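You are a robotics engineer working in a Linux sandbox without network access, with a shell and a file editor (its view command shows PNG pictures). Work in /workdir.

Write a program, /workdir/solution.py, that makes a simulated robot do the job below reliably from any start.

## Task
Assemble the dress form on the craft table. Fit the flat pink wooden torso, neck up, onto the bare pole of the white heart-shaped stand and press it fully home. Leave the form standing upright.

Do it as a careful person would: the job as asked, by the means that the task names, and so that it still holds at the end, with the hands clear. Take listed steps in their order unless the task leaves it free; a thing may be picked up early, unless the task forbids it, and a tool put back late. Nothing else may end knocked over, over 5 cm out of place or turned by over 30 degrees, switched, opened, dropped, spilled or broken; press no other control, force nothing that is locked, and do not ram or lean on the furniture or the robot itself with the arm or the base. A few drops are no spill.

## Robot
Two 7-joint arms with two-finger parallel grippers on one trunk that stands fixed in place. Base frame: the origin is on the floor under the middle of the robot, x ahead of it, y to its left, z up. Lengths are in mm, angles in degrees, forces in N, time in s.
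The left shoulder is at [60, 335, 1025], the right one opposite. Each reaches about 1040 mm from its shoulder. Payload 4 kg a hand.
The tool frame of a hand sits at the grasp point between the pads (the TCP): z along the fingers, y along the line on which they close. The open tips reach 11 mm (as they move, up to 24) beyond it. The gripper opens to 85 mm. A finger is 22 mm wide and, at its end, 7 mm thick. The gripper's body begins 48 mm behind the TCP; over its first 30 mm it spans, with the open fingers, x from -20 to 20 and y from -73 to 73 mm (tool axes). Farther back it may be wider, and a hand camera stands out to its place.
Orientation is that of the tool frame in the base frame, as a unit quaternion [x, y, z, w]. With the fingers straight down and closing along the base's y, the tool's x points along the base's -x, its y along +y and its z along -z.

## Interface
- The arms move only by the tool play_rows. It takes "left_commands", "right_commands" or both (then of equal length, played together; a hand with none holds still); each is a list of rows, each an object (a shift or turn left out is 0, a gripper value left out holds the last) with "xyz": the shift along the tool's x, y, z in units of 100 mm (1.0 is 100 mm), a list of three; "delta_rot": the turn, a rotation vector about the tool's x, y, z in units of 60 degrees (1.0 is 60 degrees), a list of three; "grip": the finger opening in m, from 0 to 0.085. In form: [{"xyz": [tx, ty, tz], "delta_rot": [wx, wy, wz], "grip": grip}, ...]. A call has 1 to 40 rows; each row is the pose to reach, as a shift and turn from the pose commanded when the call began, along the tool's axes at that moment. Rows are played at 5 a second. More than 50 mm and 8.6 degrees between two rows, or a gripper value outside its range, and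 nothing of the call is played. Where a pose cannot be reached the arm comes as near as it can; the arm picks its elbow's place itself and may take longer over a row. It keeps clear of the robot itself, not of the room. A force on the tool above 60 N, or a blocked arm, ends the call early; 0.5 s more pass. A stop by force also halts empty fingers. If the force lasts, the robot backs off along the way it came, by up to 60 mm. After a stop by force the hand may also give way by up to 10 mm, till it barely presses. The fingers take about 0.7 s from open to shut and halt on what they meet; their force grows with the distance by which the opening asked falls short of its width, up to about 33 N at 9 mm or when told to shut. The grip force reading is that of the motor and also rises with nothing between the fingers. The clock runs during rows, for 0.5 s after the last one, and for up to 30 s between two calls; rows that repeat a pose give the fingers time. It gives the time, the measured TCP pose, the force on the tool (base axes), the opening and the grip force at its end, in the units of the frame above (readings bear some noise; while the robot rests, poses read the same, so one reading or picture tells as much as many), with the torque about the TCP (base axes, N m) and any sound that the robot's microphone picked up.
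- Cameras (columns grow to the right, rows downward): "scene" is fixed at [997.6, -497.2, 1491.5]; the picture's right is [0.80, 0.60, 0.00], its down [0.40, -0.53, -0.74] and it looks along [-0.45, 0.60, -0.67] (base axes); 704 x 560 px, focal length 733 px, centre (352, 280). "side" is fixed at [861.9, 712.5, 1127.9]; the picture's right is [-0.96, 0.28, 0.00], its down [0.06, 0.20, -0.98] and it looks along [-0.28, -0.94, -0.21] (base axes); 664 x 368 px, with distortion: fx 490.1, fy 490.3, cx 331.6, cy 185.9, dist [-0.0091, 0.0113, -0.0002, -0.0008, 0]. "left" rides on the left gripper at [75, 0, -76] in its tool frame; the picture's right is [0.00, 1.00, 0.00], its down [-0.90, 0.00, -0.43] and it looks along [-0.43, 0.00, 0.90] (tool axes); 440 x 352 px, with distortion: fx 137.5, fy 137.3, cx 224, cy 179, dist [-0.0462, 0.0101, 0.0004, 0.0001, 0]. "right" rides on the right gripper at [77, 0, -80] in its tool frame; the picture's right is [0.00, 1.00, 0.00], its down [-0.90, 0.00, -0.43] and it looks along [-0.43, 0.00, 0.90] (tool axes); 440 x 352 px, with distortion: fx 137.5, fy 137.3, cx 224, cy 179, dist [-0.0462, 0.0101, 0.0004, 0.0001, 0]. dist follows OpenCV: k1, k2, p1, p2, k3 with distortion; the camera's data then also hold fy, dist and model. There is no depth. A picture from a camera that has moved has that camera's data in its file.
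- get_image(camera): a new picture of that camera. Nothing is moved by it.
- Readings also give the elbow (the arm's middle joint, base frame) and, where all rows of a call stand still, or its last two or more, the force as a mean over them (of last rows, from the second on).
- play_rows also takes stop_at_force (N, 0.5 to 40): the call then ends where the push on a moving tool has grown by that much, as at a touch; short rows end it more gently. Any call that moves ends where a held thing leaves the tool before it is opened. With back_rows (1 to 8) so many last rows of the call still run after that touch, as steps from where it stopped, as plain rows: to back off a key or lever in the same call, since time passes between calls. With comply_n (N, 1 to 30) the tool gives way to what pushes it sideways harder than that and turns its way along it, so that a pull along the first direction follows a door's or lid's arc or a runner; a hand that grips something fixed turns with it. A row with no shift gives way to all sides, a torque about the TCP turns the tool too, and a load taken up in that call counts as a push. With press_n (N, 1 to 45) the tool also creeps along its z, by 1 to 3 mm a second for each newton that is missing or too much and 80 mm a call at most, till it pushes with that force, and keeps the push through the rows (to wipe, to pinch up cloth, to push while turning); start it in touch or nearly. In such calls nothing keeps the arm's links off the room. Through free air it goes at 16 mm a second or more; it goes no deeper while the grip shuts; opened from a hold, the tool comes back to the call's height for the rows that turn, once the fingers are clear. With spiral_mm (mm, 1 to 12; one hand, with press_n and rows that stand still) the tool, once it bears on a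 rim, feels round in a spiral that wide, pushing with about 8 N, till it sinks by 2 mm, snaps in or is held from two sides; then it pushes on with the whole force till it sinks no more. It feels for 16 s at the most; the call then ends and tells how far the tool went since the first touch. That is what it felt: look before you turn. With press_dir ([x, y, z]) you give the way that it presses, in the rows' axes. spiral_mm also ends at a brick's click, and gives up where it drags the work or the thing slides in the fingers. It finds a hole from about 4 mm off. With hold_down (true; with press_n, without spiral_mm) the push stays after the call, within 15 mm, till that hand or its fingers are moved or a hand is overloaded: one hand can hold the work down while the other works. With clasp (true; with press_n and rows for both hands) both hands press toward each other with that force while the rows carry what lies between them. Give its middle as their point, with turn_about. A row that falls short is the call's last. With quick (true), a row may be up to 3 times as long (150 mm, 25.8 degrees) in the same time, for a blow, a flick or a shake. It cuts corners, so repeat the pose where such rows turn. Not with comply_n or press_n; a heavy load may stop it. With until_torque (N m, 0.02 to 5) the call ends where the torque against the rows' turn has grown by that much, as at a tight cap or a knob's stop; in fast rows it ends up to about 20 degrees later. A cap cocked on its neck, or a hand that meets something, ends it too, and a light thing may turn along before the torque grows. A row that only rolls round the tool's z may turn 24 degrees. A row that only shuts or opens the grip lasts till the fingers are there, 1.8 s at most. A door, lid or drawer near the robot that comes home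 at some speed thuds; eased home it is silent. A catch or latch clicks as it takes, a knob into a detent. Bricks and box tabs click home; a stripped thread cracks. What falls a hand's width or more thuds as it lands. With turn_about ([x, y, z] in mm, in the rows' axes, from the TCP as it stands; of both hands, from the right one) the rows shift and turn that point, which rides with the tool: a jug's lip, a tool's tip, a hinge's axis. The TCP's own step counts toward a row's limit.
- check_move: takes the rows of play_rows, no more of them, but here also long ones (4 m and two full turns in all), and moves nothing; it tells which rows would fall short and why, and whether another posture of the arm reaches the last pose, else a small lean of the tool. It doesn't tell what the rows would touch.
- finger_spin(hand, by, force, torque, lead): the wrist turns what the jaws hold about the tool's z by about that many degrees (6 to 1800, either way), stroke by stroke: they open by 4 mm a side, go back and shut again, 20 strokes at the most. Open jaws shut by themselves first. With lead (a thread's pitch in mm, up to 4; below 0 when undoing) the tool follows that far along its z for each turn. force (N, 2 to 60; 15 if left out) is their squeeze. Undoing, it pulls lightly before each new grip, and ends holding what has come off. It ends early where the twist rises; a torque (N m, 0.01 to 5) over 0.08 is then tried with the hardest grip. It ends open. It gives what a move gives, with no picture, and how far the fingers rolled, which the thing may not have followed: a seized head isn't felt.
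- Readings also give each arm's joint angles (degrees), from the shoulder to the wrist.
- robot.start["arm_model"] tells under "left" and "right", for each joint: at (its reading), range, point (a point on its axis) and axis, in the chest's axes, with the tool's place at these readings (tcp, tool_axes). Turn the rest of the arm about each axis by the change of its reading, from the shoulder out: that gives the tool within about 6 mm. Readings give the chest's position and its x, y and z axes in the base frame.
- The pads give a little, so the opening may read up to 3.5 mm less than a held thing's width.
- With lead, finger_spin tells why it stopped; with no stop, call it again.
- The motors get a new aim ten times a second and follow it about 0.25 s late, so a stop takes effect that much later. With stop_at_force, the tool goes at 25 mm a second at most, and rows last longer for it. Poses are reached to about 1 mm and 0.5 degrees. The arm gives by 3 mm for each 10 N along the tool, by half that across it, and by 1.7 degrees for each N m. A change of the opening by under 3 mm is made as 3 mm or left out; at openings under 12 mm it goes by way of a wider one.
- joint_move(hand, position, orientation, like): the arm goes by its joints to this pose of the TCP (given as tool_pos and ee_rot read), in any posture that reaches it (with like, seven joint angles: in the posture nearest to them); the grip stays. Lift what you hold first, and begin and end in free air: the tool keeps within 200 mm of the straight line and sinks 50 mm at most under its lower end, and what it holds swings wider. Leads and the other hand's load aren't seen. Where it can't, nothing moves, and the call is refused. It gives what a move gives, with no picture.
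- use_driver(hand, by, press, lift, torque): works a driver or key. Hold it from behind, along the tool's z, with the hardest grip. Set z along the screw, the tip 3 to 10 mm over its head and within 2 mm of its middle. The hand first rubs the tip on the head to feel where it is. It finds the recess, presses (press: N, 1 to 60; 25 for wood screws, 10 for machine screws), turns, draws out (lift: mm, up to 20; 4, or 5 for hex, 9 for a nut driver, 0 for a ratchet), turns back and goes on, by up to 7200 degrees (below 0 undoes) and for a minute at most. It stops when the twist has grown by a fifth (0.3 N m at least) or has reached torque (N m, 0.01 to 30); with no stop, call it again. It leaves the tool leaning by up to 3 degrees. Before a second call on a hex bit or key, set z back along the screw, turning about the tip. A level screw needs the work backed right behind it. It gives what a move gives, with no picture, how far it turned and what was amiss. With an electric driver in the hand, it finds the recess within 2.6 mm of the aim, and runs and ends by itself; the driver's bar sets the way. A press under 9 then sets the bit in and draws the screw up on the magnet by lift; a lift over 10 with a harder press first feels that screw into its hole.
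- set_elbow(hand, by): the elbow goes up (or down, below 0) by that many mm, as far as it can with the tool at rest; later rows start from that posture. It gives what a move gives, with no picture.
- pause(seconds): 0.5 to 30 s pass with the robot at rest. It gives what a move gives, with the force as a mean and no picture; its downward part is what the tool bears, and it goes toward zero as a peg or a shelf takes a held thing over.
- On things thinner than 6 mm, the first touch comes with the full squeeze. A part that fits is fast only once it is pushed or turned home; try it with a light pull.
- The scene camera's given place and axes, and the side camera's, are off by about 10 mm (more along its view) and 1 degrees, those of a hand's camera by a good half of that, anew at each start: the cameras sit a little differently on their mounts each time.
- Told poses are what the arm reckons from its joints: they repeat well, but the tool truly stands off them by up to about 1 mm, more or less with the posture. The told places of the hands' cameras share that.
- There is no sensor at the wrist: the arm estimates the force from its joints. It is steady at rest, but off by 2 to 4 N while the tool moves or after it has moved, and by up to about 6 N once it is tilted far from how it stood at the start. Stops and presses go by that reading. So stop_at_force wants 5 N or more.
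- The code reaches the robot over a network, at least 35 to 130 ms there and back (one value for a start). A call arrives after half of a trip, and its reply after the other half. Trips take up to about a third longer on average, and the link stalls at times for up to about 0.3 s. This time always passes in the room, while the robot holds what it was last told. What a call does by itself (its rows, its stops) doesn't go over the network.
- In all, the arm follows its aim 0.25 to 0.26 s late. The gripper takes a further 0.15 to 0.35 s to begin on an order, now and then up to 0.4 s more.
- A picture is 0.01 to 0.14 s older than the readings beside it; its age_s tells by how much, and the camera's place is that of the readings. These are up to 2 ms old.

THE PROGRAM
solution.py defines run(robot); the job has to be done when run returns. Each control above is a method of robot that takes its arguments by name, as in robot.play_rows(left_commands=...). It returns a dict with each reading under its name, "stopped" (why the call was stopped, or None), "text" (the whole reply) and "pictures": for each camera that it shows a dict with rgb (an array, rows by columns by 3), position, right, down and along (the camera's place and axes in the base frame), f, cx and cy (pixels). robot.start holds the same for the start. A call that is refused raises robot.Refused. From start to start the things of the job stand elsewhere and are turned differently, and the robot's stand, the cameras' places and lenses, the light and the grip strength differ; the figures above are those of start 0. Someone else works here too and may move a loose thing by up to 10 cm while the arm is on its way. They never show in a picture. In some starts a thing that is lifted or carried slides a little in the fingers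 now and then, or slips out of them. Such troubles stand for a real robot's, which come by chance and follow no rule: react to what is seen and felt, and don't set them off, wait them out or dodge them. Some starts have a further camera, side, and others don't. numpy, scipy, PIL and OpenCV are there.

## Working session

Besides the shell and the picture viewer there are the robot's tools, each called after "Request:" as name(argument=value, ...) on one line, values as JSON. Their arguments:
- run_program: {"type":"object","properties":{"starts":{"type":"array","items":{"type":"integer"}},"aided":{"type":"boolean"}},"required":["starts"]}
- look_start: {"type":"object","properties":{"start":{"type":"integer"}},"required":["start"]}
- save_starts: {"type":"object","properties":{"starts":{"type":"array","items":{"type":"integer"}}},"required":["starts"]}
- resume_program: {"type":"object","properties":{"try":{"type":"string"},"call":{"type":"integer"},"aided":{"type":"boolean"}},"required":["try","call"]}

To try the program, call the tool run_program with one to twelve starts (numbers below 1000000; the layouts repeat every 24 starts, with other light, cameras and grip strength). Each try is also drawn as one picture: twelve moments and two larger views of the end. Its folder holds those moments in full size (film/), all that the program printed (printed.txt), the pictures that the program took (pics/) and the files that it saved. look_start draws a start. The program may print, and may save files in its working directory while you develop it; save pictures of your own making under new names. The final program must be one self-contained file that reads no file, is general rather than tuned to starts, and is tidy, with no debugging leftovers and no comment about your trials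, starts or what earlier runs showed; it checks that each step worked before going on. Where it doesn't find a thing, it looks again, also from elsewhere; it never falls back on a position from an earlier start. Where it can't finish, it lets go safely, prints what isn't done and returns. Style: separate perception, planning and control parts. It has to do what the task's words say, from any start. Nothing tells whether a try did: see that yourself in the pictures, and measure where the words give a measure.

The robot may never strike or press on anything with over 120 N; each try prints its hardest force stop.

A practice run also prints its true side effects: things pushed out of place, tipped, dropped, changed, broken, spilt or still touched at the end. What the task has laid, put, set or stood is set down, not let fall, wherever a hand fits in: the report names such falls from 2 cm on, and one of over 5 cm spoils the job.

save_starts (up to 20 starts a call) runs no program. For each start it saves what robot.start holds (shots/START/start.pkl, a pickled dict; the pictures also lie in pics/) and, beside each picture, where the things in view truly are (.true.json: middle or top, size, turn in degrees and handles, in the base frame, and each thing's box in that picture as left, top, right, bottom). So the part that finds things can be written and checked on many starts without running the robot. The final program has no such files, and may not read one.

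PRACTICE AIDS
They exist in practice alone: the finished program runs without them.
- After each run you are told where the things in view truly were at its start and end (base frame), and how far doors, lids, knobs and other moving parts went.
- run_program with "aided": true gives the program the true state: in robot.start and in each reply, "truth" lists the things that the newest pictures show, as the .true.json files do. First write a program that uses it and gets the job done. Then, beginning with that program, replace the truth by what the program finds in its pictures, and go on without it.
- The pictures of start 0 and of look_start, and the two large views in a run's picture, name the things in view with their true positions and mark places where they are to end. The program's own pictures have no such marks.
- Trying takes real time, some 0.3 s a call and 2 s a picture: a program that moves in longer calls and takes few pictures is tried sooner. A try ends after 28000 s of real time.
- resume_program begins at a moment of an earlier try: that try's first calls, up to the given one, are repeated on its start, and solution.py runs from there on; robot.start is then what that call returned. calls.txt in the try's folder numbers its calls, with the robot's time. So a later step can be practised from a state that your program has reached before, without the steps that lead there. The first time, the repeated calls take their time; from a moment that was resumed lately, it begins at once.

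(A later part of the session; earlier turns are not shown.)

```bash
cd /workdir; python3 -c "
import pickle,json,numpy as np,cv2
def crop(s,cam,cx,cy,r=60,z=5):
    d=pickle.load(open(f'shots/{s}/start.pkl','rb'))
    im=d['pictures'][cam]['rgb'][:,:,::-1]
    im=cv2.copyMakeBorder(im,100,100,100,100,cv2.BORDER_CONSTANT)
    return cv2.resize(im[cy+100-r:cy+100+r,cx+100-r:cx+100+r],(480,480),interpolation=cv2.INTER_CUBIC)
a=[crop(0,'scene',495,372),crop(5,'scene',297,500),crop(6,'scene',365,500),crop(7,'scene',443,455),crop(21,'scene',470,402),crop(23,'scene',570,447),crop(0,'scene',535,490),crop(3,'scene',170,370)]
cv2.imwrite('/tmp/z.png',np.vstack([np.hstack(a[:4]),np.hstack(a[4:])]))
ims=[]
for s in range(12):
    d=pickle.load(open(f'shots/{s}/start.pkl','rb'))
    p=d['pictures']['side']; print(p['position'],p['along'],p['f'],p['rgb'].shape, d['pictures']['left']['f'],d['pictures']['left']['rgb'].shape,d['pictures']['left']['position'],d['left_tool_pos'])
    ims.append(cv2.resize(p['rgb'][:,:,::-1],(480,266)))
cv2.imwrite('/tmp/s.png',np.vstack([np.hstack(ims[r*4:r*4+4]) for r in range(3)]))
"
```

```text
[ 861.9  712.5 1127.9] [-0.2754 -0.9376 -0.2124] 490.1 (368, 664, 3) 137.5 (352, 440, 3) [ 357.4  157.4 1164.2] [431.9, 158.9, 1088.2]
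[ 687.5  733.  1257.7] [-0.1082 -0.9147 -0.3893] 490.1 (368, 664, 3) 137.5 (352, 440, 3) [ 341.4  192.6 1209.9] [417.6, 192.6, 1129.9]
[1407.7  727.9 1220. ] [-0.6706 -0.7031 -0.2366] 490.1 (368, 664, 3) 137.5 (352, 440, 3) [ 367.9  117.6 1208.9] [443.8, 118.9, 1128.4]
[1323.  -248.5 1282.7] [-0.8685  0.2456 -0.4305] 479.0 (368, 664, 3) 137.5 (352, 440, 3) [ 368.6  118.5 1123. ] [443.9, 119.1, 1042.2]
[1.4754e+03 1.3000e+00 1.2152e+03] [-9.431e-01 -4.000e-04 -3.326e-01] 490.1 (368, 664, 3) 137.5 (352, 440, 3) [ 333.1  205.2 1181.6] [412.2, 203.7, 1102.3]
[ 850.4 -631.4 1233.3] [-0.3286  0.8756 -0.3539] 490.1 (368, 664, 3) 137.5 (352, 440, 3) [ 414.   234.8 1133. ] [490.9, 233.7, 1052.8]
[ 864.3  755.4 1089.3] [-0.3487 -0.9247 -0.1527] 490.1 (368, 664, 3) 137.5 (352, 440, 3) [ 395.6  272.2 1167.8] [470.1, 273.2, 1091.0]
[1081.7  592.9 1289.9] [-0.5106 -0.7585 -0.4051] 490.1 (368, 664, 3) 137.5 (352, 440, 3) [ 350.4  173.4 1162.6] [426.4, 172.5, 1082.7]
[ 883.  -657.8 1129.2] [-0.4407  0.8759 -0.1966] 490.1 (368, 664, 3) 137.5 (352, 440, 3) [ 332.8  209.1 1193.4] [410.1, 207.7, 1113.2]
[  44.6 -609.3 1136.1] [ 0.7616  0.6231 -0.178 ] 490.1 (368, 664, 3) 137.5 (352, 440, 3) [ 369.1  108.9 1135.8] [446.4, 108.2, 1055.3]
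[1391.7 -149.4 1267.2] [-0.9187  0.0026 -0.395 ] 490.1 (368, 664, 3) 137.5 (352, 440, 3) [ 374.8   80.3 1190.7] [452.2, 79.5, 1110.4]
[ 699.7 -716.8 1138.8] [-0.0887  0.9714 -0.2201] 490.1 (368, 664, 3) 137.5 (352, 440, 3) [ 355.9  158.3 1201.2] [431.9, 157.4, 1121.2]
```

View /tmp/z.png

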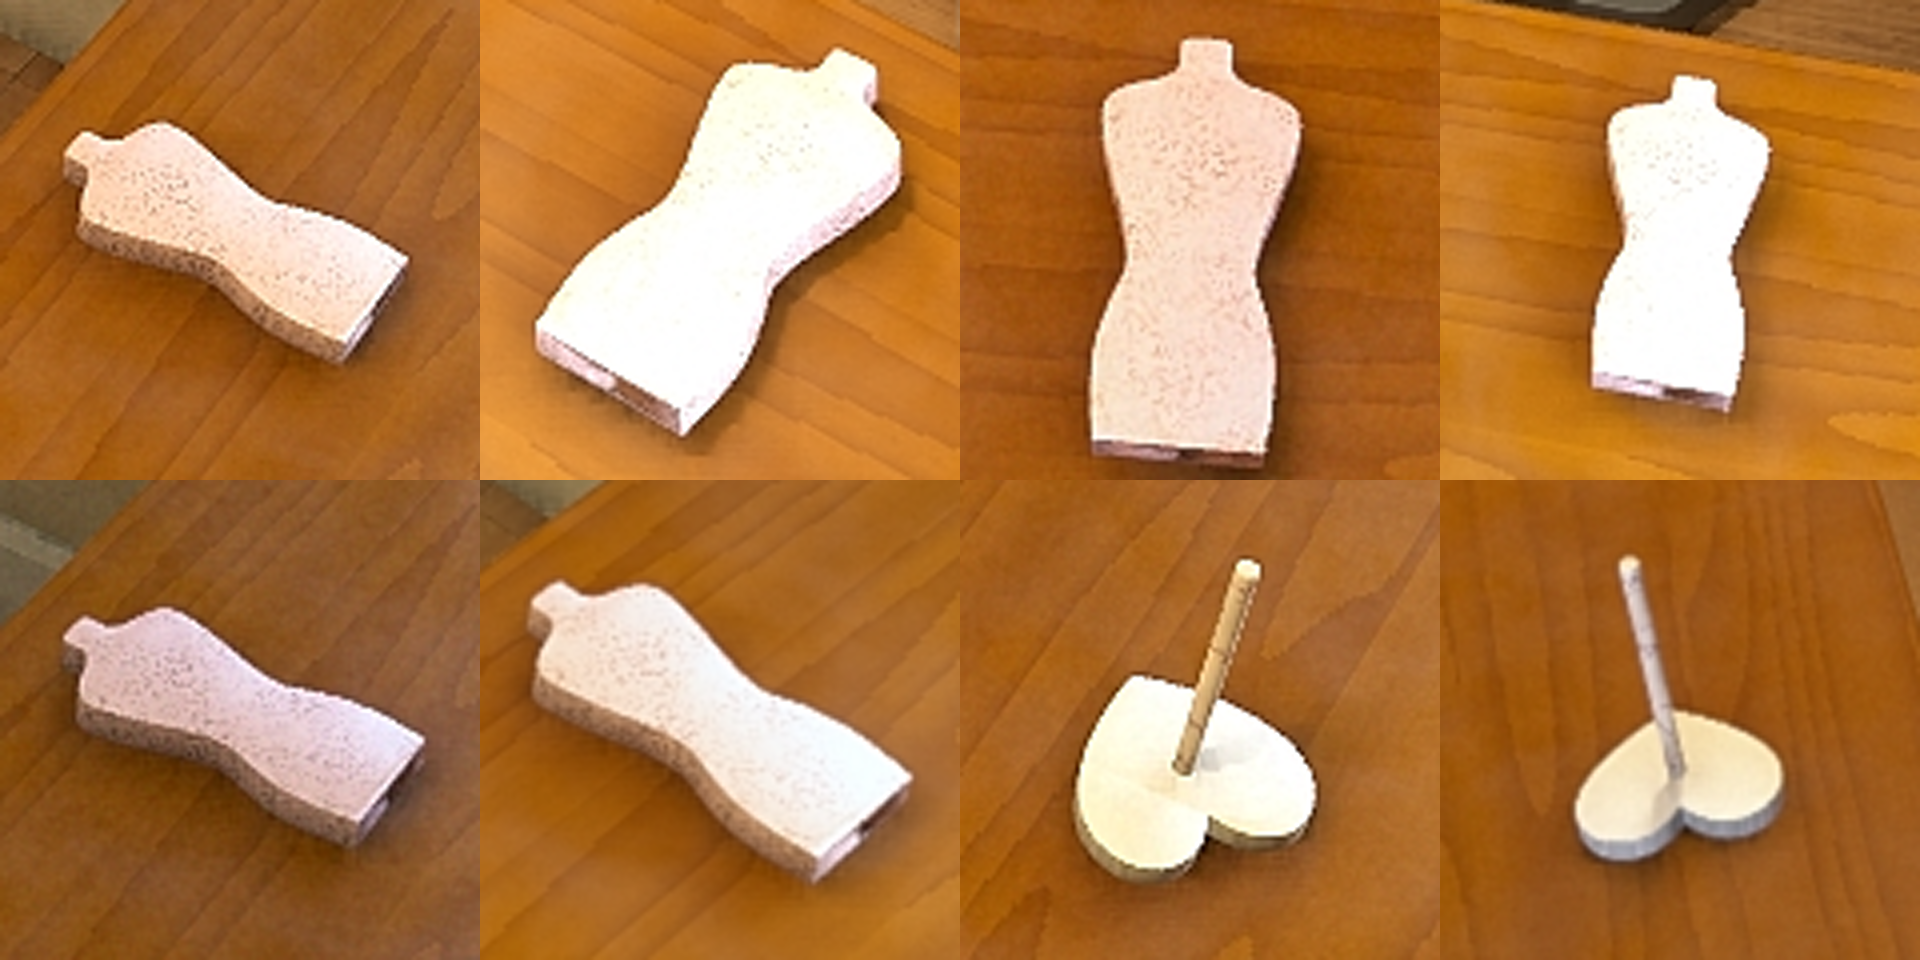

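View /tmp/s.png

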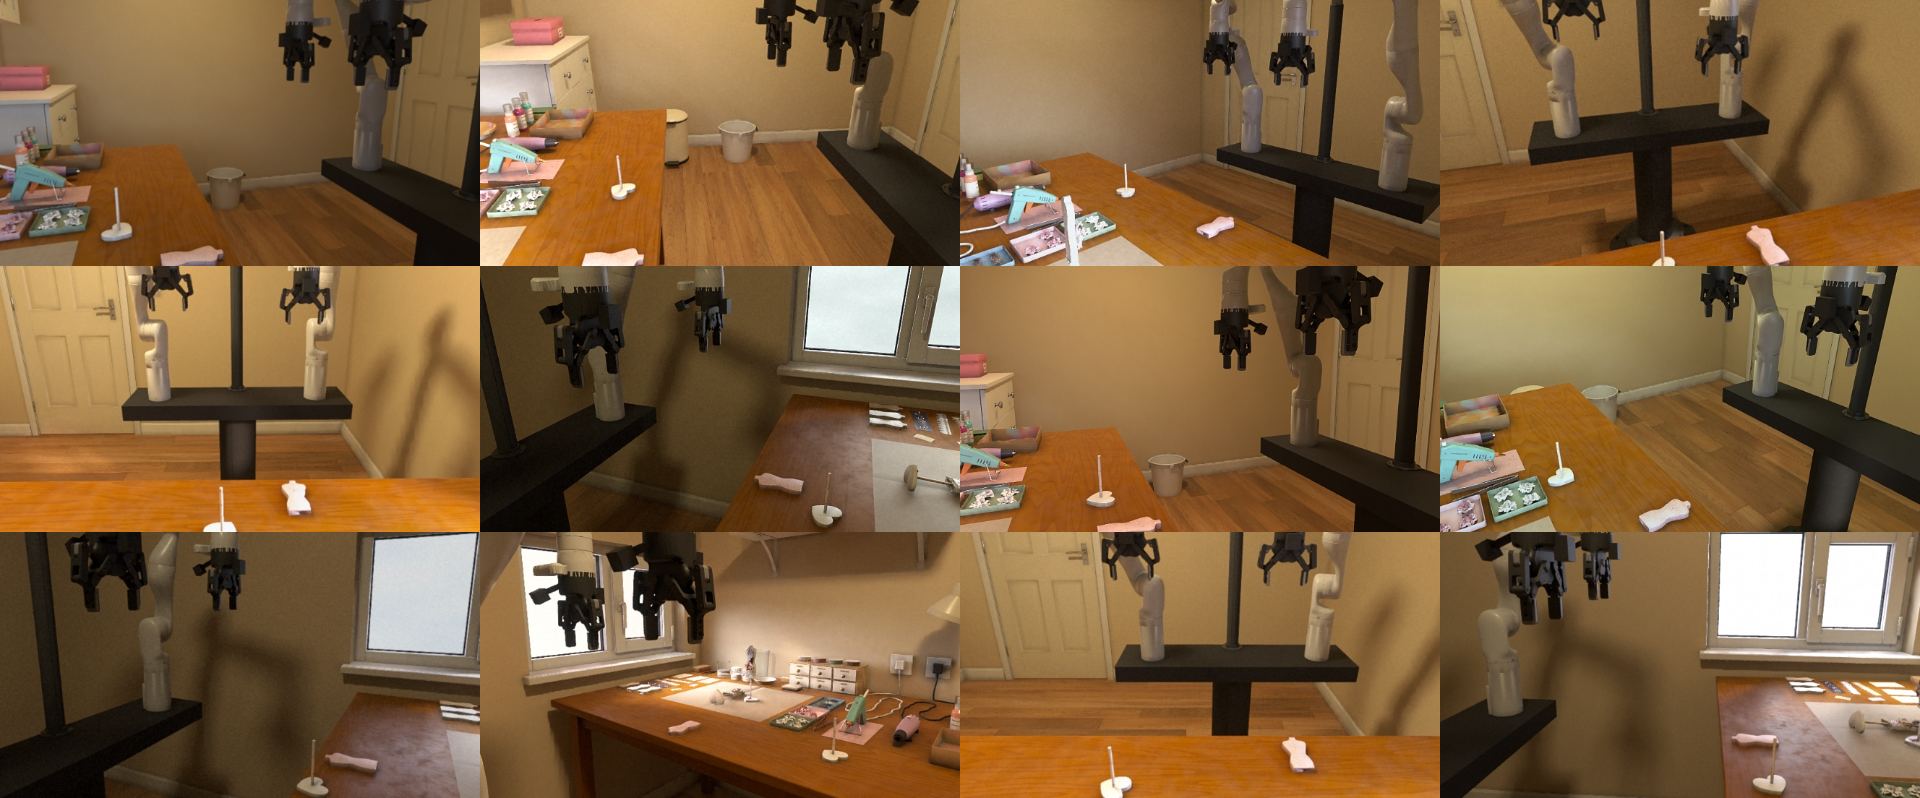

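```bash
mkdir -p /workdir/dev; cd /workdir/dev; cat > kin.py <<'EOF'
import numpy as np
from scipy.spatial.transform import Rotation as Rot
def rotm(axis, ang):
    x,y,z=axis; K=np.array([[0,-z,y],[z,0,-x],[-y,x,0]])
    return np.eye(3)+np.sin(ang)*K+(1-np.cos(ang))*K@K
class Kin:
    def __init__(s,start,hand):
        m=start['arm_model'][hand]
        s.o=np.array(start['chest position']); s.A=np.array(start['chest axes']).T
        s.at=np.radians(m['at']); s.rng=np.radians(m['range'])
        s.pt=np.array(m['point'])@s.A.T+s.o; s.ax=np.array(m['axis'])@s.A.T; s.ax/=np.linalg.norm(s.ax,axis=1)[:,None]
        s.tcp=s.A@np.array(m['tcp'])+s.o; s.R=Rot.from_matrix(s.A@np.array(m['tool_axes']).T).as_matrix()
    def fk(s,q):
        R=np.eye(3);t=np.zeros(3);P=[];W=[]
        for i in range(7):
            P.append(R@s.pt[i]+t);W.append(R@s.ax[i])
            r=rotm(s.ax[i],q[i]-s.at[i]); t=t+R@(s.pt[i]-r@s.pt[i]); R=R@r
        return R@s.tcp+t,R@s.R,np.array(P),np.array(W)
    def ik(s,p,R,q0,n=100):
        q=q0.copy(); mid=s.rng.mean(1); half=(s.rng[:,1]-s.rng[:,0])/2
        for k in range(n):
            pp,RR,P,W=s.fk(q)
            e=np.r_[(p-pp)/300,Rot.from_matrix(R@RR.T).as_rotvec()]
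            if np.linalg.norm(e)<1e-3: return q
            J=np.vstack([np.cross(W,pp-P).T/300,W.T])
            d=J.T@np.linalg.solve(J@J.T+0.003*np.eye(6),e)
            d*=min(1,0.3/np.abs(d).max())
            q=np.clip(q+d,s.rng[:,0]+.03,s.rng[:,1]-.03)
        return None
def tool(heading,dip,cam_up):
    h,d=np.radians([heading,dip])
    z=np.array([np.cos(h)*np.cos(d),np.sin(h)*np.cos(d),-np.sin(d)])
    x=np.array([np.cos(h)*np.sin(d),np.sin(h)*np.sin(d),np.cos(d)])*(1 if cam_up else -1)
    return np.c_[x,np.cross(z,x),z]
EOF
python3 - <<'EOF'
import pickle,json,numpy as np,cv2,sys
sys.path.insert(0,'/workdir/dev')
from kin import *
np.set_printoptions(precision=0,suppress=True,linewidth=200)
d=pickle.load(open('../shots/0/start.pkl','rb'))
for h in ['left','right']:
    k=Kin(d,h)
    print(h,np.linalg.norm(k.pt[3]-k.pt[1]),np.linalg.norm(k.pt[5]-k.pt[3]),np.linalg.norm(k.tcp-k.pt[5]))
    for p in [(723,80,770),(773,130,770),(823,130,770),(773,180,770),(823,180,770)]:
        for dip in (35,45,60):
            q=k.ik(np.array(p,float),tool(0,dip,True),k.at+np.radians([0,0,0,0,0,0,-170]))
            print(p,dip,None if q is None else np.degrees(q))
# rough torso positions
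for s in range(24):
    out=[]
    for ss in (s,s+24):
        if ss>39: continue
        d=pickle.load(open(f'../shots/{ss}/start.pkl','rb'));c=d['pictures']['scene']
        X,Y=np.meshgrid(np.arange(600,1000,2.),np.arange(-100,400,2.))
        P=np.stack([X,Y,X*0+772],-1)-c['position']
        u=P@c['right']/(P@c['along'])*c['f']+c['cx'];v=P@c['down']/(P@c['along'])*c['f']+c['cy']
        im=cv2.remap(c['rgb'],u.astype('f4'),v.astype('f4'),1).astype(float)
        m=((im[...,2]/(im[...,0]+1)>0.65)&(im[...,0]>120)).astype('u1')
        n,l,st,ce=cv2.connectedComponentsWithStats(m)
        out+= [(ce[i]*2+[600,-100]).round().tolist() for i in range(1,n) if 900<st[i,4]<1800 and st[i,2]>45]
    t=json.load(open(f'../shots/{s}/pics/000_scene.true.json'))['things']
    print(s,t[0]['centre'],out)
EOF
```

```text
left 420.7671208637861 314.3413113162189 309.5002100160836
(723, 80, 770) 35 [ 66.  77.  60. 100.  26. -23. -92.]
(723, 80, 770) 45 [ 55.  64.  43.  94.  48. -11. -95.]
(723, 80, 770) 60 [ 24.  56.  -4.  80.  44.  23. -64.]
(773, 130, 770) 35 [ 54.  74.  54.  95.  22. -25. -78.]
(773, 130, 770) 45 [ 42.  62.  35.  89.  43.  -9. -81.]
(773, 130, 770) 60 [ 16.  59.  -8.  73.  40.  25. -52.]
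(823, 130, 770) 35 [ 48.  74.  50.  85.  27. -19. -79.]
(823, 130, 770) 45 [ 32.  63.  22.  77.  47.   0. -75.]
(823, 130, 770) 60 [ 13.  65. -13.  59.  38.  32. -43.]
(773, 180, 770) 35 [ 48.  71.  50.  99.  18. -30. -67.]
(773, 180, 770) 45 [ 37.  61.  34.  93.  38. -14. -70.]
(773, 180, 770) 60 [ 11.  57.  -8.  77.  39.  21. -47.]
(823, 180, 770) 35 [ 42.  71.  46.  89.  23. -24. -68.]
(823, 180, 770) 45 [ 28.  62.  23.  81.  43.  -5. -69.]
(823, 180, 770) 60 [  8.  63. -13.  63.  37.  29. -39.]
right 420.7749754916515 314.4158711006809 309.50064620287975
(723, 80, 770) 35 [  44.   66.   -2.   75.  101.   37. -131.]
(723, 80, 770) 45 [  39.   65.   -8.   70.   80.   35. -106.]
(723, 80, 770) 60 [ 29.  68. -26.  55.  60.  48. -72.]
(773, 130, 770) 35 [  43.   74.   -6.   55.   86.   39. -109.]
(773, 130, 770) 45 [ 38.  74. -16.  46.  71.  43. -86.]
(773, 130, 770) 60 [ 35.  82. -31.  20.  55.  61. -53.]
(823, 130, 770) 35 [ 39.  80.  -9.  40.  80.  39. -95.]
(823, 130, 770) 45 [ 36.  82. -22.  28.  67.  47. -70.]
(823, 130, 770) 60 None
(773, 180, 770) 35 [ 45.  80. -10.  40.  80.  44. -98.]
(773, 180, 770) 45 [ 42.  82. -20.  29.  68.  50. -76.]
(773, 180, 770) 60 None
(823, 180, 770) 35 [ 43.  89. -16.  19.  74.  46. -80.]
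(823, 180, 770) 45 None
(823, 180, 770) 60 None
0 [904.0, -16.0, 812.0] [[763.0, 118.0], [769.0, 125.0]]
1 [845.0, -83.0, 812.0] [[822.0, 185.0], [837.0, 160.0]]
2 [822.0, -244.0, 812.0] [[780.0, 115.0], [786.0, 167.0]]
3 [833.0, -148.0, 812.0] [[833.0, 58.0], [807.0, 77.0]]
4 [934.0, -27.0, 812.0] [[809.0, 132.0], [820.0, 126.0]]
5 [836.0, 4.0, 812.0] [[743.0, 66.0], [712.0, 71.0]]
6 [814.0, -28.0, 812.0] [[795.0, 115.0], [775.0, 146.0]]
7 [918.0, -176.0, 812.0] [[797.0, 86.0], [776.0, 75.0]]
8 [721.0, -13.0, 812.0] [[782.0, 132.0], [746.0, 7.0]]
9 [866.0, -303.0, 812.0] [[765.0, 138.0], [789.0, 111.0]]
10 [832.0, -318.0, 812.0] [[743.0, 74.0], [743.0, 82.0]]
11 [833.0, -75.0, 812.0] [[823.0, 118.0], [843.0, 127.0]]
12 [883.0, -84.0, 812.0] [[777.0, 140.0]]
13 [782.0, 27.0, 812.0] [[723.0, 131.0]]
14 [839.0, -320.0, 812.0] [[831.0, 152.0], [824.0, 128.0]]
15 [955.0, -233.0, 812.0] [[823.0, 131.0], [820.0, 142.0]]
16 [775.0, -100.0, 812.0] []
17 [873.0, 5.0, 812.0] [[710.0, 136.0]]
18 [766.0, -76.0, 812.0] [[770.0, 146.0]]
19 [953.0, -230.0, 812.0] [[775.0, 180.0]]
20 [909.0, -190.0, 812.0] [[784.0, 129.0]]
21 [908.0, 56.0, 812.0] [[755.0, 119.0]]
22 [773.0, -220.0, 812.0] []
23 [798.0, 10.0, 812.0] [[788.0, 172.0]]
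```

```bash
cd /workdir/dev; cat > base.py <<'EOF'
import pickle, os
class Rig:
    def __init__(s,robot):
        s.r=robot; s.last=robot.start; s.log=[]; s.keep('start',robot.start)
    def keep(s,name,rep):
        s.last={**s.last,**rep}; s.log.append((name,rep))
        print(name,'t',rep.get('t'),'stopped',rep.get('stopped'),'pics',list(rep.get('pictures',{})))
        for h in ('left','right'):
            if h in name and h+'_tool_pos' in rep: print('   ',h,rep[h+'_tool_pos'],'F',rep[h+'_wrist_force'],'T',rep[h+'_ft_torque'],'gap',rep[h+'_finger_gap'],rep[h+'_finger_force'],rep[h+'_joint angles'])
        if rep.get('truth'): print('    truth',[(t['name'][:5],t['centre'],t['yaw'],t['tilt']) for t in rep['truth']])
        return rep
    def save(s):
        pickle.dump(s.log,open('log.pkl','wb'))
    def pose(s,h):
        return np.array(s.last[h+'_tool_pos']),Rot.from_quat(s.last[h+'_ee_rot']).as_matrix()
    def move(s,h,p,R=None,step=35,grip=None,**kw):
        p0,R0=s.pose(h); R=R0 if R is None else R
        d=R0.T@(np.array(p)-p0); w=Rot.from_matrix(R0.T@R).as_rotvec(degrees=True)
        n=int(max(1,np.ceil(np.linalg.norm(d)/step),np.ceil(np.linalg.norm(w)/8)))
        rows=[{'xyz':list(d*i/n/100),'delta_rot':list(w*i/n/60)} for i in range(1,n+1)]
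        if grip is not None:
            for r in rows: r['grip']=grip
        return s.keep('move '+h,s.r.play_rows(**{h+'_commands':rows},**kw))
    def grip(s,h,g):
        return s.keep('grip '+h,s.r.play_rows(**{h+'_commands':[{'grip':g}]*2}))
    def jm(s,h,p,R,like=None):
        kw={} if like is None else {'like':list(like)}
        return s.keep('jm '+h,s.r.joint_move(hand=h,position=list(map(float,p)),orientation=list(Rot.from_matrix(R).as_quat()),**kw))
    def img(s,c):
        return s.keep('img '+c,s.r.get_image(camera=c))
EOF
cat > e1.py <<'EOF'
def run(robot):
    g=Rig(robot)
    try:
        T=np.array([723,80,766.]); S=np.array([836,4,864.])
        R=tool(0,45,True)
        rep=g.jm('right',T+[0,0,200],R,[39,50,-8,70,80,35,-106]); print(rep['text'])
        rep=g.img('right'); print(rep['text']); print({k:v for k,v in rep['pictures']['right'].items() if k!='rgb'})
        rep=g.move('right',T+[0,0,100],R); print(rep['text']); g.img('right')
        g.move('right',T+[0,0,45],R,grip=0.06); g.img('right')
        g.move('right',T+[-3,0,25],R,step=10); g.img('right')
        rep=g.move('right',T+[-3,0,0],R,step=3,stop_at_force=6); print(rep['text']); g.img('right')
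        p,_=g.pose('right')
        g.move('right',p+[0,0,6],R)
        rep=g.grip('right',0.0); print(rep['text']); g.img('right'); g.img('scene'); g.img('side')
        p,_=g.pose('right')
        g.move('right',p+[0,0,60],R); g.img('right')
        g.move('right',[720,0,950],R); g.img('right')
        g.move('right',[720,0,950],R@rotm([0,0,1],np.radians(-90)))
        g.move('right',[720,0,950],tool(0,45,False)); g.img('right'); g.img('scene')
        g.jm('left',[700,80,870],tool(-60,0,False))
        g.img('left'); g.img('scene'); g.img('side')
    finally:
        g.save()
EOF
cat kin.py base.py e1.py > ../solution.py
```

```text
(no output)
```

Request:
run_program(starts=[5], aided=true)

```text
start 5: the program crashed; ended at 13 s after 3 calls; force stops 0; side effects: none; picture: runs/003_start5/film.png
truly, at the start (base frame, mm): heart-shaped stand middle [836.0, 4.0, 812.0], turned -118.0 degrees; pink torso middle [723.0, 80.0, 766.0], turned -90.0 degrees
truly, at the end (base frame, mm): heart-shaped stand middle [836.0, 4.0, 812.0], turned -118.0 degrees; pink torso middle [723.0, 80.0, 766.0], turned -90.0 degrees; white paper rose middle [956.0, -131.0, 772.0], turned 135.0 degrees; white paper rose middle [955.0, -179.0, 772.0], turned -127.0 degrees; green rose tray middle [980.0, -155.0, 767.0], turned -90.0 degrees; white paper rose middle [1005.0, -130.0, 772.0], turned -171.0 degrees; white paper rose middle [1004.0, -179.0, 772.0], turned -9.0 degrees; pearl-trimmed dress form middle [1133.0, 111.0, 872.0], turned -102.0 degrees; peach-rose dress form middle [1111.0, 199.0, 779.0], turned -83.0 degrees; pink paper rose middle [1080.0, -130.0, 772.0], turned 18.0 degrees; small craft tongs middle [1032.0, -230.0, 766.0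], turned 0.0 degrees; kraft paper sheet middle [1146.0, 190.0, 761.0], its own corners [[936.0, 427.0, 760.0], [935.0, -62.0, 760.0], [1356.0, -62.0, 760.0], [1357.0, 426.0, 760.0]], 100% lying open
133.0, 111.0, 872.0], -102.0, 0), ('white', [1004.0, -179.0, 772.0], -9.0, 0)]
t: 11.9
left_tool_pos: [490.9, 233.7, 1052.8]
left_ee_rot: [0.0, 1.0, 0.0, 0.0]
left_wrist_force: [0.2, 0.4, 1.0]
left_ft_torque: [-0.11, 0.06, -0.01]
left_finger_gap: 85.1
left_finger_force: 0.1
left_joint angles: [-7.1, 21.0, -28.7, 82.1, 10.1, 79.4, 158.2]
left_elbow: [205.9, 353.9, 1419.1]
right_tool_pos: [722.7, 79.8, 966.5]
right_ee_rot: [0.924, -0.001, 0.383, -0.001]
right_wrist_force: [-1.1, 2.4, -0.5]
right_ft_torque: [-0.21, -0.16, -0.2]
right_finger_gap: 85.1
right_finger_force: 0.0
right_joint angles: [29.0, 51.9, -30.6, 63.5, 72.9, 53.8, -81.5]
right_elbow: [351.0, -175.9, 1287.1]
chest position: [0.1, 0.1, 1024.8]
chest axes: [[1.0, 0.0, 0.0], [0.0, 1.0, 0.0], [0.0, 0.0, 1.0]]
img right t None stopped None pics ['right']
    truth [('heart', [836.0, 4.0, 812.0], -118.0, 0), ('pink ', [723.0, 80.0, 766.0], -90.0, 90), ('white', [956.0, -131.0, 772.0], 135.0, 0), ('white', [955.0, -179.0, 772.0], -127.0, 0), ('white', [1005.0, -130.0, 772.0], -171.0, 0), ('green', [980.0, -155.0, 767.0], -90.0, 0), ('pearl', [1133.0, 111.0, 872.0], -102.0, 0), ('white', [1004.0, -179.0, 772.0], -9.0, 0)]
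taken
{'position': array([ 721.6,   79.7, 1076.7]), 'right': array([-5.0e-04, -1.0e+00, -2.6e-03]), 'down': array([-0.9429,  0.0013, -0.3332]), 'along': array([ 0.3332,  0.0023, -0.9429]), 'f': 137.5, 'cx': 224.0, 'cy': 179.0, 'fy': 137.3, 'dist': array([-0.0462,  0.0101,  0.0004,  0.0001,  0.    ]), 'model': 'radial', 'age_s': 0.09}
move right t 13.3 stopped None pics []
    right [722.5, 80.0, 865.3] F [-1.3, -1.3, -0.7] T [0.17, -0.32, 0.02] gap 85.1 0.0 [30.8, 58.3, -25.2, 68.8, 81.3, 46.6, -94.8]
Traceback (most recent call last):
  File "solution.py", line 72, in run
    rep=g.move('right',T+[0,0,100],R); print(rep['text']); g.img('right')
  File "solution.py", line 57, in move
    return s.keep('move '+h,s.r.play_rows(**{h+'_commands':rows},**kw))
           ~~~~~~^^^^^^^^^^^^^^^^^^^^^^^^^^^^^^^^^^^^^^^^^^^^^^^^^^^^^^
  File "solution.py", line 44, in keep
    if rep.get('truth'): print('    truth',[(t['name'][:5],t['centre'],t['yaw'],t['tilt']) for t in rep['truth']])
                                                                       ~^^^^^^^
KeyError: 'yaw'
```

```bash
cd /workdir/dev; python3 - <<'EOF'
s=open('base.py').read()
s=s.replace("""        if rep.get('truth'): print('    truth',[(t['name'][:5],t['centre'],t['yaw'],t['tilt']) for t in rep['truth']])""","""        if rep.get('truth'): print('    truth',[(t['name'][:5],t.get('centre'),t.get('yaw'),t.get('tilt')) for t in rep['truth'] if t['name'][:6] in('heart-','pink t')])""")
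open('base.py','w').write(s)
s=open('e1.py').read()
s=s.replace("; print(rep['text'])","",3)
open('e1.py','w').write(s)
EOF
cat kin.py base.py e1.py > ../solution.py
```

```text
(no output)
```

Request:
run_program(starts=[5], aided=true)

```text
start 5: the program ran to its end; ended at 41 s after 27 calls; force stops 0; side effects: torso pink is still touched; picture: runs/004_start5/film.png
truly, at the start (base frame, mm): heart-shaped stand middle [836.0, 4.0, 812.0], turned -118.0 degrees; pink torso middle [723.0, 80.0, 766.0], turned -90.0 degrees
truly, at the end (base frame, mm): heart-shaped stand middle [836.0, 4.0, 812.0], turned -118.0 degrees; pink torso middle [747.0, -1.0, 950.0], turned 90.0 degrees; white paper rose middle [956.0, -131.0, 772.0], turned 135.0 degrees; white paper rose middle [955.0, -179.0, 772.0], turned -127.0 degrees; green rose tray middle [980.0, -155.0, 767.0], turned -90.0 degrees; white paper rose middle [1005.0, -130.0, 772.0], turned -171.0 degrees; white paper rose middle [1004.0, -179.0, 772.0], turned -9.0 degrees; small craft tongs middle [1032.0, -230.0, 766.0], turned 0.0 degrees; pink paper rose middle [1080.0, -130.0, 772.0], turned 18.0 degrees; pearl-trimmed dress form middle [1133.0, 111.0, 872.0], turned -102.0 degrees; pink paper rose middle [1080.0, -180.0, 772.0], turned -136.0 degrees; peach-rose dress form middle [1111.0, 199.0, 779.0], turned -83.0 degrees
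pink ', [724.0, 79.0, 766.0], -90.0, 90)]
img side t None stopped None pics ['side']
    truth [('heart', [836.0, 4.0, 812.0], -118.0, 0), ('pink ', [724.0, 79.0, 766.0], -90.0, 90)]
move right t 22.8 stopped None pics []
    right [719.5, 79.9, 846.8] F [0.1, -0.3, -0.3] T [0.16, -0.12, 0.09] gap 35.5 27.3 [32.0, 59.3, -23.0, 70.1, 83.0, 45.2, -98.6]
    truth [('heart', [836.0, 4.0, 812.0], -118.0, 0), ('pink ', [720.0, 79.0, 821.0], -90.0, 89)]
img right t None stopped None pics ['right']
    truth [('heart', [836.0, 4.0, 812.0], -118.0, 0), ('pink ', [720.0, 79.0, 821.0], -90.0, 89)]
move right t 24.4 stopped None pics []
    right [719.9, 0.6, 950.9] F [-2.1, -0.4, 0.6] T [0.02, -0.3, 0.08] gap 34.4 24.4 [21.9, 46.0, -27.8, 78.5, 76.7, 44.8, -87.9]
    truth [('heart', [836.0, 4.0, 812.0], -118.0, 0), ('pink ', [719.0, -1.0, 923.0], -90.0, 84)]
img right t None stopped None pics ['right']
    truth [('heart', [836.0, 4.0, 812.0], -118.0, 0), ('pink ', [719.0, -1.0, 923.0], -90.0, 84)]
move right t 27.4 stopped None pics []
    right [720.3, -0.3, 950.5] F [-0.7, 1.2, -0.7] T [-0.16, -0.17, -0.22] gap 34.4 24.0 [18.3, 47.5, -34.6, 78.3, 80.4, 48.2, 1.5]
    truth [('heart', [836.0, 4.0, 812.0], -118.0, 0), ('pink ', [733.0, -21.0, 937.0], 0.0, 57)]
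move right t 30.3 stopped None pics []
    right [720.0, 0.0, 948.7] F [-0.8, 2.4, 0.3] T [-0.33, 0.03, -0.29] gap 34.4 24.7 [16.2, 49.2, -39.6, 78.4, 84.5, 51.4, 90.3]
    truth [('heart', [836.0, 4.0, 812.0], -118.0, 0), ('pink ', [747.0, -1.0, 950.0], 90.0, 6)]
img right t None stopped None pics ['right']
    truth [('heart', [836.0, 4.0, 812.0], -118.0, 0), ('pink ', [747.0, -1.0, 950.0], 90.0, 6)]
img scene t None stopped None pics ['scene']
    truth [('heart', [836.0, 4.0, 812.0], -118.0, 0), ('pink ', [747.0, -1.0, 950.0], 90.0, 6)]
jm left t 40.8 stopped None pics []
    left [700.3, 80.1, 869.9] F [3.0, 2.3, 2.9] T [0.42, 0.32, -0.49] gap 85.1 0.1 [-29.2, 82.5, -45.6, 92.1, -93.1, 44.6, -3.4]
    truth [('heart', [836.0, 4.0, 812.0], -118.0, 0), ('pink ', [747.0, -1.0, 950.0], 90.0, 6)]
img left t None stopped None pics ['left']
    truth [('heart', [836.0, 4.0, 812.0], -118.0, 0), ('pink ', [747.0, -1.0, 950.0], 90.0, 6)]
img scene t None stopped None pics ['scene']
    truth [('heart', [836.0, 4.0, 812.0], -118.0, 0), ('pink ', [747.0, -1.0, 950.0], 90.0, 6)]
img side t None stopped None pics ['side']
    truth [('heart', [836.0, 4.0, 812.0], -118.0, 0), ('pink ', [747.0, -1.0, 950.0], 90.0, 6)]
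```

```bash
cd /workdir; ls runs/004_start5 runs/004_start5/pics; grep -v truth runs/004_start5/printed.txt | grep -E "^(move|grip|   )" | head -30; cat > dev/show.py <<'EOF'
import pickle,sys,cv2,numpy as np
def pics(run):
    log=pickle.load(open(run+'/log.pkl','rb'))
    return [(n,c,p,r) for n,r in log for c,p in r.get('pictures',{}).items()]
def sheet(ims,cols,path,size=None):
    if size: ims=[cv2.resize(i,size,interpolation=cv2.INTER_CUBIC if size[0]>i.shape[1] else cv2.INTER_AREA) for i in ims]
    ims=list(ims)
    while len(ims)%cols: ims.append(ims[0]*0)
    cv2.imwrite(path,np.vstack([np.hstack(ims[i:i+cols]) for i in range(0,len(ims),cols)])[:,:,::-1])
EOF
cd dev; python3 -c "
from show import *
P=pics('../runs/004_start5')
sheet([p['rgb'] for n,c,p,r in P[4:] if c in('left','right')],4,'/tmp/a.png')
"
```

```text
runs/004_start5:
calls.txt
film
film.png
log.pkl
pics
printed.txt
solution.py

runs/004_start5/pics:
000_left.json
000_left.png
000_right.json
000_right.png
000_scene.json
000_scene.png
000_side.json
000_side.png
003_right.json
003_right.png
005_right.json
005_right.png
007_right.json
007_right.png
009_right.json
009_right.png
012_right.json
012_right.png
015_right.json
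015_right.png
016_scene.json
016_scene.png
017_side.json
017_side.png
019_right.json
019_right.png
021_right.json
021_right.png
025_right.json
025_right.png
026_scene.json
026_scene.png
029_left.json
029_left.png
030_scene.json
030_scene.png
031_side.json
031_side.png
    right [722.7, 79.8, 966.5] F [-1.1, 2.4, -0.5] T [-0.21, -0.16, -0.2] gap 85.1 0.0 [29.0, 51.9, -30.6, 63.5, 72.9, 53.8, -81.5]
move right t 13.3 stopped None pics []
    right [722.5, 80.0, 865.3] F [-1.3, -1.3, -0.7] T [0.17, -0.32, 0.02] gap 85.1 0.0 [30.8, 58.3, -25.2, 68.8, 81.3, 46.6, -94.8]
move right t 14.8 stopped None pics []
    right [723.7, 79.7, 811.1] F [-0.7, 0.3, 0.0] T [-0.02, -0.05, 0.11] gap 60.0 0.1 [32.4, 62.7, -21.7, 69.2, 85.3, 43.8, -101.1]
move right t 16.2 stopped None pics []
    right [720.3, 79.9, 791.1] F [-2.3, 0.9, 0.9] T [-0.06, -0.18, -0.04] gap 60.0 0.0 [32.7, 63.9, -20.5, 70.2, 87.4, 41.9, -104.3]
move right t 18.4 stopped stopped in row 8 (right hand): the force on the tool changed by as much as was asked; the commanded pose now lies on the row's line, as far along as the tool got pics []
    right [720.2, 80.6, 781.4] F [0.4, 0.2, 0.2] T [0.0, -0.13, 0.03] gap 60.4 0.4 [33.3, 65.2, -20.2, 70.2, 89.7, 42.6, -107.3]
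move right t 19.2 stopped None pics []
    right [719.8, 80.1, 786.2] F [-0.8, 1.0, -0.8] T [-0.09, -0.19, -0.01] gap 60.4 0.0 [32.5, 64.6, -21.4, 69.8, 87.6, 42.6, -104.0]
grip right t 21.2 stopped None pics []
    right [719.8, 80.3, 787.6] F [-1.6, 0.9, -0.9] T [-0.03, -0.22, -0.11] gap 38.8 27.9 [32.5, 64.5, -21.4, 69.8, 87.6, 42.6, -103.9]
move right t 22.8 stopped None pics []
    right [719.5, 79.9, 846.8] F [0.1, -0.3, -0.3] T [0.16, -0.12, 0.09] gap 35.5 27.3 [32.0, 59.3, -23.0, 70.1, 83.0, 45.2, -98.6]
move right t 24.4 stopped None pics []
    right [719.9, 0.6, 950.9] F [-2.1, -0.4, 0.6] T [0.02, -0.3, 0.08] gap 34.4 24.4 [21.9, 46.0, -27.8, 78.5, 76.7, 44.8, -87.9]
move right t 27.4 stopped None pics []
    right [720.3, -0.3, 950.5] F [-0.7, 1.2, -0.7] T [-0.16, -0.17, -0.22] gap 34.4 24.0 [18.3, 47.5, -34.6, 78.3, 80.4, 48.2, 1.5]
move right t 30.3 stopped None pics []
    right [720.0, 0.0, 948.7] F [-0.8, 2.4, 0.3] T [-0.33, 0.03, -0.29] gap 34.4 24.7 [16.2, 49.2, -39.6, 78.4, 84.5, 51.4, 90.3]
    left [700.3, 80.1, 869.9] F [3.0, 2.3, 2.9] T [0.42, 0.32, -0.49] gap 85.1 0.1 [-29.2, 82.5, -45.6, 92.1, -93.1, 44.6, -3.4]
```

View /tmp/a.png

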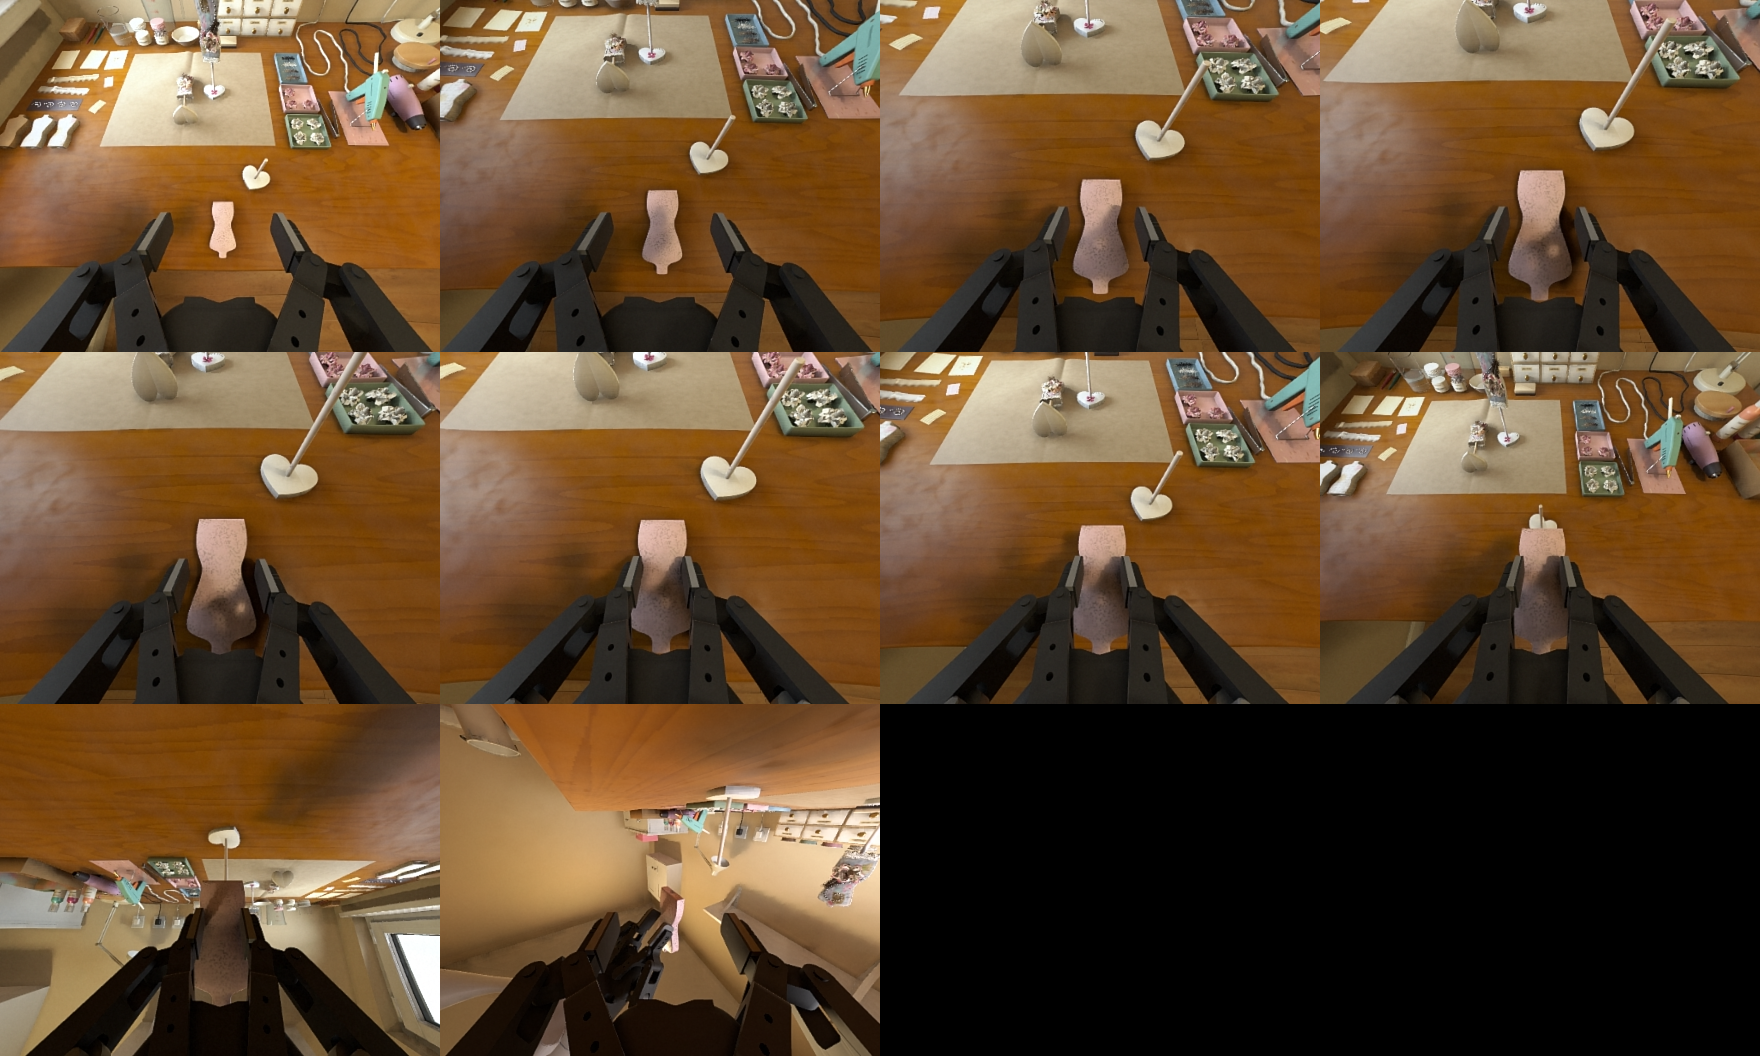

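```bash
cd /workdir/dev; cat >> base.py <<'EOF'
def camR(h): 
    return np.array([[0,1,0],[-.902,0,-.432],[-.432,0,.902]]).T
CAMP=np.array([76,0,-79.])
def look(target,heading,dip,dist,up=True):
    """tool pose whose camera axis has this heading and dip and passes through target"""
    R=tool(heading,dip-25.6 if up else dip+25.6,up)
    a=R@camR(0)[:,2]
    return np.array(target)-a*dist-R@CAMP,R
EOF
cat > e2.py <<'EOF'
def run(robot):
    g=Rig(robot)
    try:
        T=np.array([723,80,772.]); S=np.array([836,4,770.])
        R=tool(0,45,True)
        g.jm('right',T+[0,0,200],R,[39,50,-8,70,80,35,-106]); g.img('right')
        for hd,dip,dist,off in [(0,80,200,0),(0,80,135,10),(30,75,150,10),(60,60,170,0),(-10,55,170,0),(20,88,150,0)]:
            p,R=look(T+[-off,0,0],hd,dip,dist); g.move('right',p,R); g.img('right')
        g.move('right',[700,0,950],tool(0,45,True))
        for hd,dip,dist in [(0,80,240),(0,60,230),(40,60,220),(-30,60,220),(0,45,220),(30,45,250)]:
            p,R=look(S,hd,dip,dist); g.move('right',p,R); g.img('right')
        R=tool(0,45,True)
        g.move('right',T+[0,0,130],R)
        g.move('right',[723,80,815],R,grip=0.05); g.img('right')
        g.move('right',[723,80,790],R,step=10)
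        g.move('right',[723,80,775],R,step=2,stop_at_force=5)
        p,_=g.pose('right')
        g.move('right',[723,80,p[2]+2],R)
        rep=g.grip('right',0.0); g.img('right')
        g.move('right',[723,80,850],R,step=15); g.img('right')
        g.move('right',[690,40,960],R,step=15); g.img('right')
        g.move('right',[690,0,980],tool(60,35,True),step=15); g.img('right')
        # bottom face towards the left camera
        p,R=g.pose('right'); d=R@np.array([.707,0,.707]); n=R@np.array([.707,0,-.707])
        B=p+d*57-n*19
        print('B',B,d)
        g.grip('left',0.085)
        pl,Rl=look(B,-60,10,200); g.jm('left',pl,Rl); g.img('left')
        g.move('right',p,tool(90,35,True),step=15); g.img('right')
        p,R=g.pose('right'); d=R@np.array([.707,0,.707]); n=R@np.array([.707,0,-.707])
        B=p+d*57-n*19
        g.img('left')
        for dist in (170,130,110):
            pl,Rl=look(B,-65,20,dist); g.move('left',pl,Rl); g.img('left')
    finally:
        g.save()
EOF
cat kin.py base.py e2.py > ../solution.py
```

```text
(no output)
```

Request:
run_program(starts=[5], aided=true)

```text
start 5: the program crashed; ended at 51 s after 43 calls; force stops 0; side effects: torso pink is still touched; picture: runs/005_start5/film.png
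truly, at the start (base frame, mm): heart-shaped stand middle [836.0, 4.0, 812.0], turned -118.0 degrees; pink torso middle [723.0, 80.0, 766.0], turned -90.0 degrees
truly, at the end (base frame, mm): heart-shaped stand middle [836.0, 4.0, 812.0], turned -118.0 degrees; pink torso middle [692.0, 3.0, 960.0], turned -30.0 degrees; white paper rose middle [956.0, -131.0, 772.0], turned 135.0 degrees; white paper rose middle [955.0, -179.0, 772.0], turned -127.0 degrees; green rose tray middle [980.0, -155.0, 767.0], turned -90.0 degrees; white paper rose middle [1005.0, -130.0, 772.0], turned -171.0 degrees; white paper rose middle [1004.0, -179.0, 772.0], turned -9.0 degrees
truly, parts that move: glue gun trigger turns from 0 (shut) to 20 (open) degrees: -0 at the start, -0 to -0 on the way, -0 at the end
topped None pics []
    right [723.0, 79.4, 849.8] F [-1.0, -0.2, -1.1] T [0.0, -0.28, -0.02] gap 38.4 27.8 [16.3, 77.1, -72.2, 67.8, 116.7, 75.5, -91.2]
    truth [('heart', [836.0, 4.0, 812.0], -118.0, 0), ('pink ', [724.0, 79.0, 830.0], -91.0, 89)]
img right t None stopped None pics ['right']
    truth [('heart', [836.0, 4.0, 812.0], -118.0, 0), ('pink ', [724.0, 79.0, 830.0], -91.0, 89)]
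move right t 47.6 stopped None pics []
    right [690.3, 39.6, 959.7] F [0.1, -0.8, -0.9] T [0.23, 0.01, 0.05] gap 38.4 28.0 [10.2, 66.1, -78.2, 76.7, 109.1, 81.6, -88.8]
    truth [('heart', [836.0, 4.0, 812.0], -118.0, 0), ('pink ', [691.0, 39.0, 940.0], -90.0, 90)]
img right t None stopped None pics ['right']
    truth [('heart', [836.0, 4.0, 812.0], -118.0, 0), ('pink ', [691.0, 39.0, 940.0], -90.0, 90)]
move right t 50.1 stopped None pics []
    right [690.1, 0.1, 980.0] F [-1.8, -0.6, -2.3] T [0.3, -0.32, -0.18] gap 38.4 27.5 [-23.3, 76.8, -93.8, 86.6, 82.1, 39.7, -6.4]
    truth [('heart', [836.0, 4.0, 812.0], -118.0, 0), ('pink ', [692.0, 3.0, 960.0], -30.0, 100)]
img right t None stopped None pics ['right']
    truth [('heart', [836.0, 4.0, 812.0], -118.0, 0), ('pink ', [692.0, 3.0, 960.0], -30.0, 100)]
B [719.68009776  51.63448943 971.16122208] [0.49077777 0.85372379 0.17317871]
grip left t 51.1 stopped None pics []
    left [490.9, 233.8, 1052.8] F [0.3, 0.2, 0.7] T [0.04, 0.13, 0.03] gap 85.1 0.1 [-7.2, 21.0, -28.7, 82.1, 10.1, 79.4, 158.2]
    truth [('heart', [836.0, 4.0, 812.0], -118.0, 0), ('pink ', [692.0, 3.0, 960.0], -30.0, 99)]
Traceback (most recent call last):
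  File "solution.py", line 100, in run
    pl,Rl=look(B,-60,10,200); g.jm('left',pl,Rl); g.img('left')
                              ~~~~^^^^^^^^^^^^^^
  File "solution.py", line 62, in jm
    return s.keep('jm '+h,s.r.joint_move(hand=h,position=list(map(float,p)),orientation=list(Rot.from_matrix(R).as_quat()),**kw))
                          ~~~~~~~~~~~~~~^^^^^^^^^^^^^^^^^^^^^^^^^^^^^^^^^^^^^^^^^^^^^^^^^^^^^^^^^^^^^^^^^^^^^^^^^^^^^^^^^^^^^^^^
Refused: it found no way there; nothing moved
```

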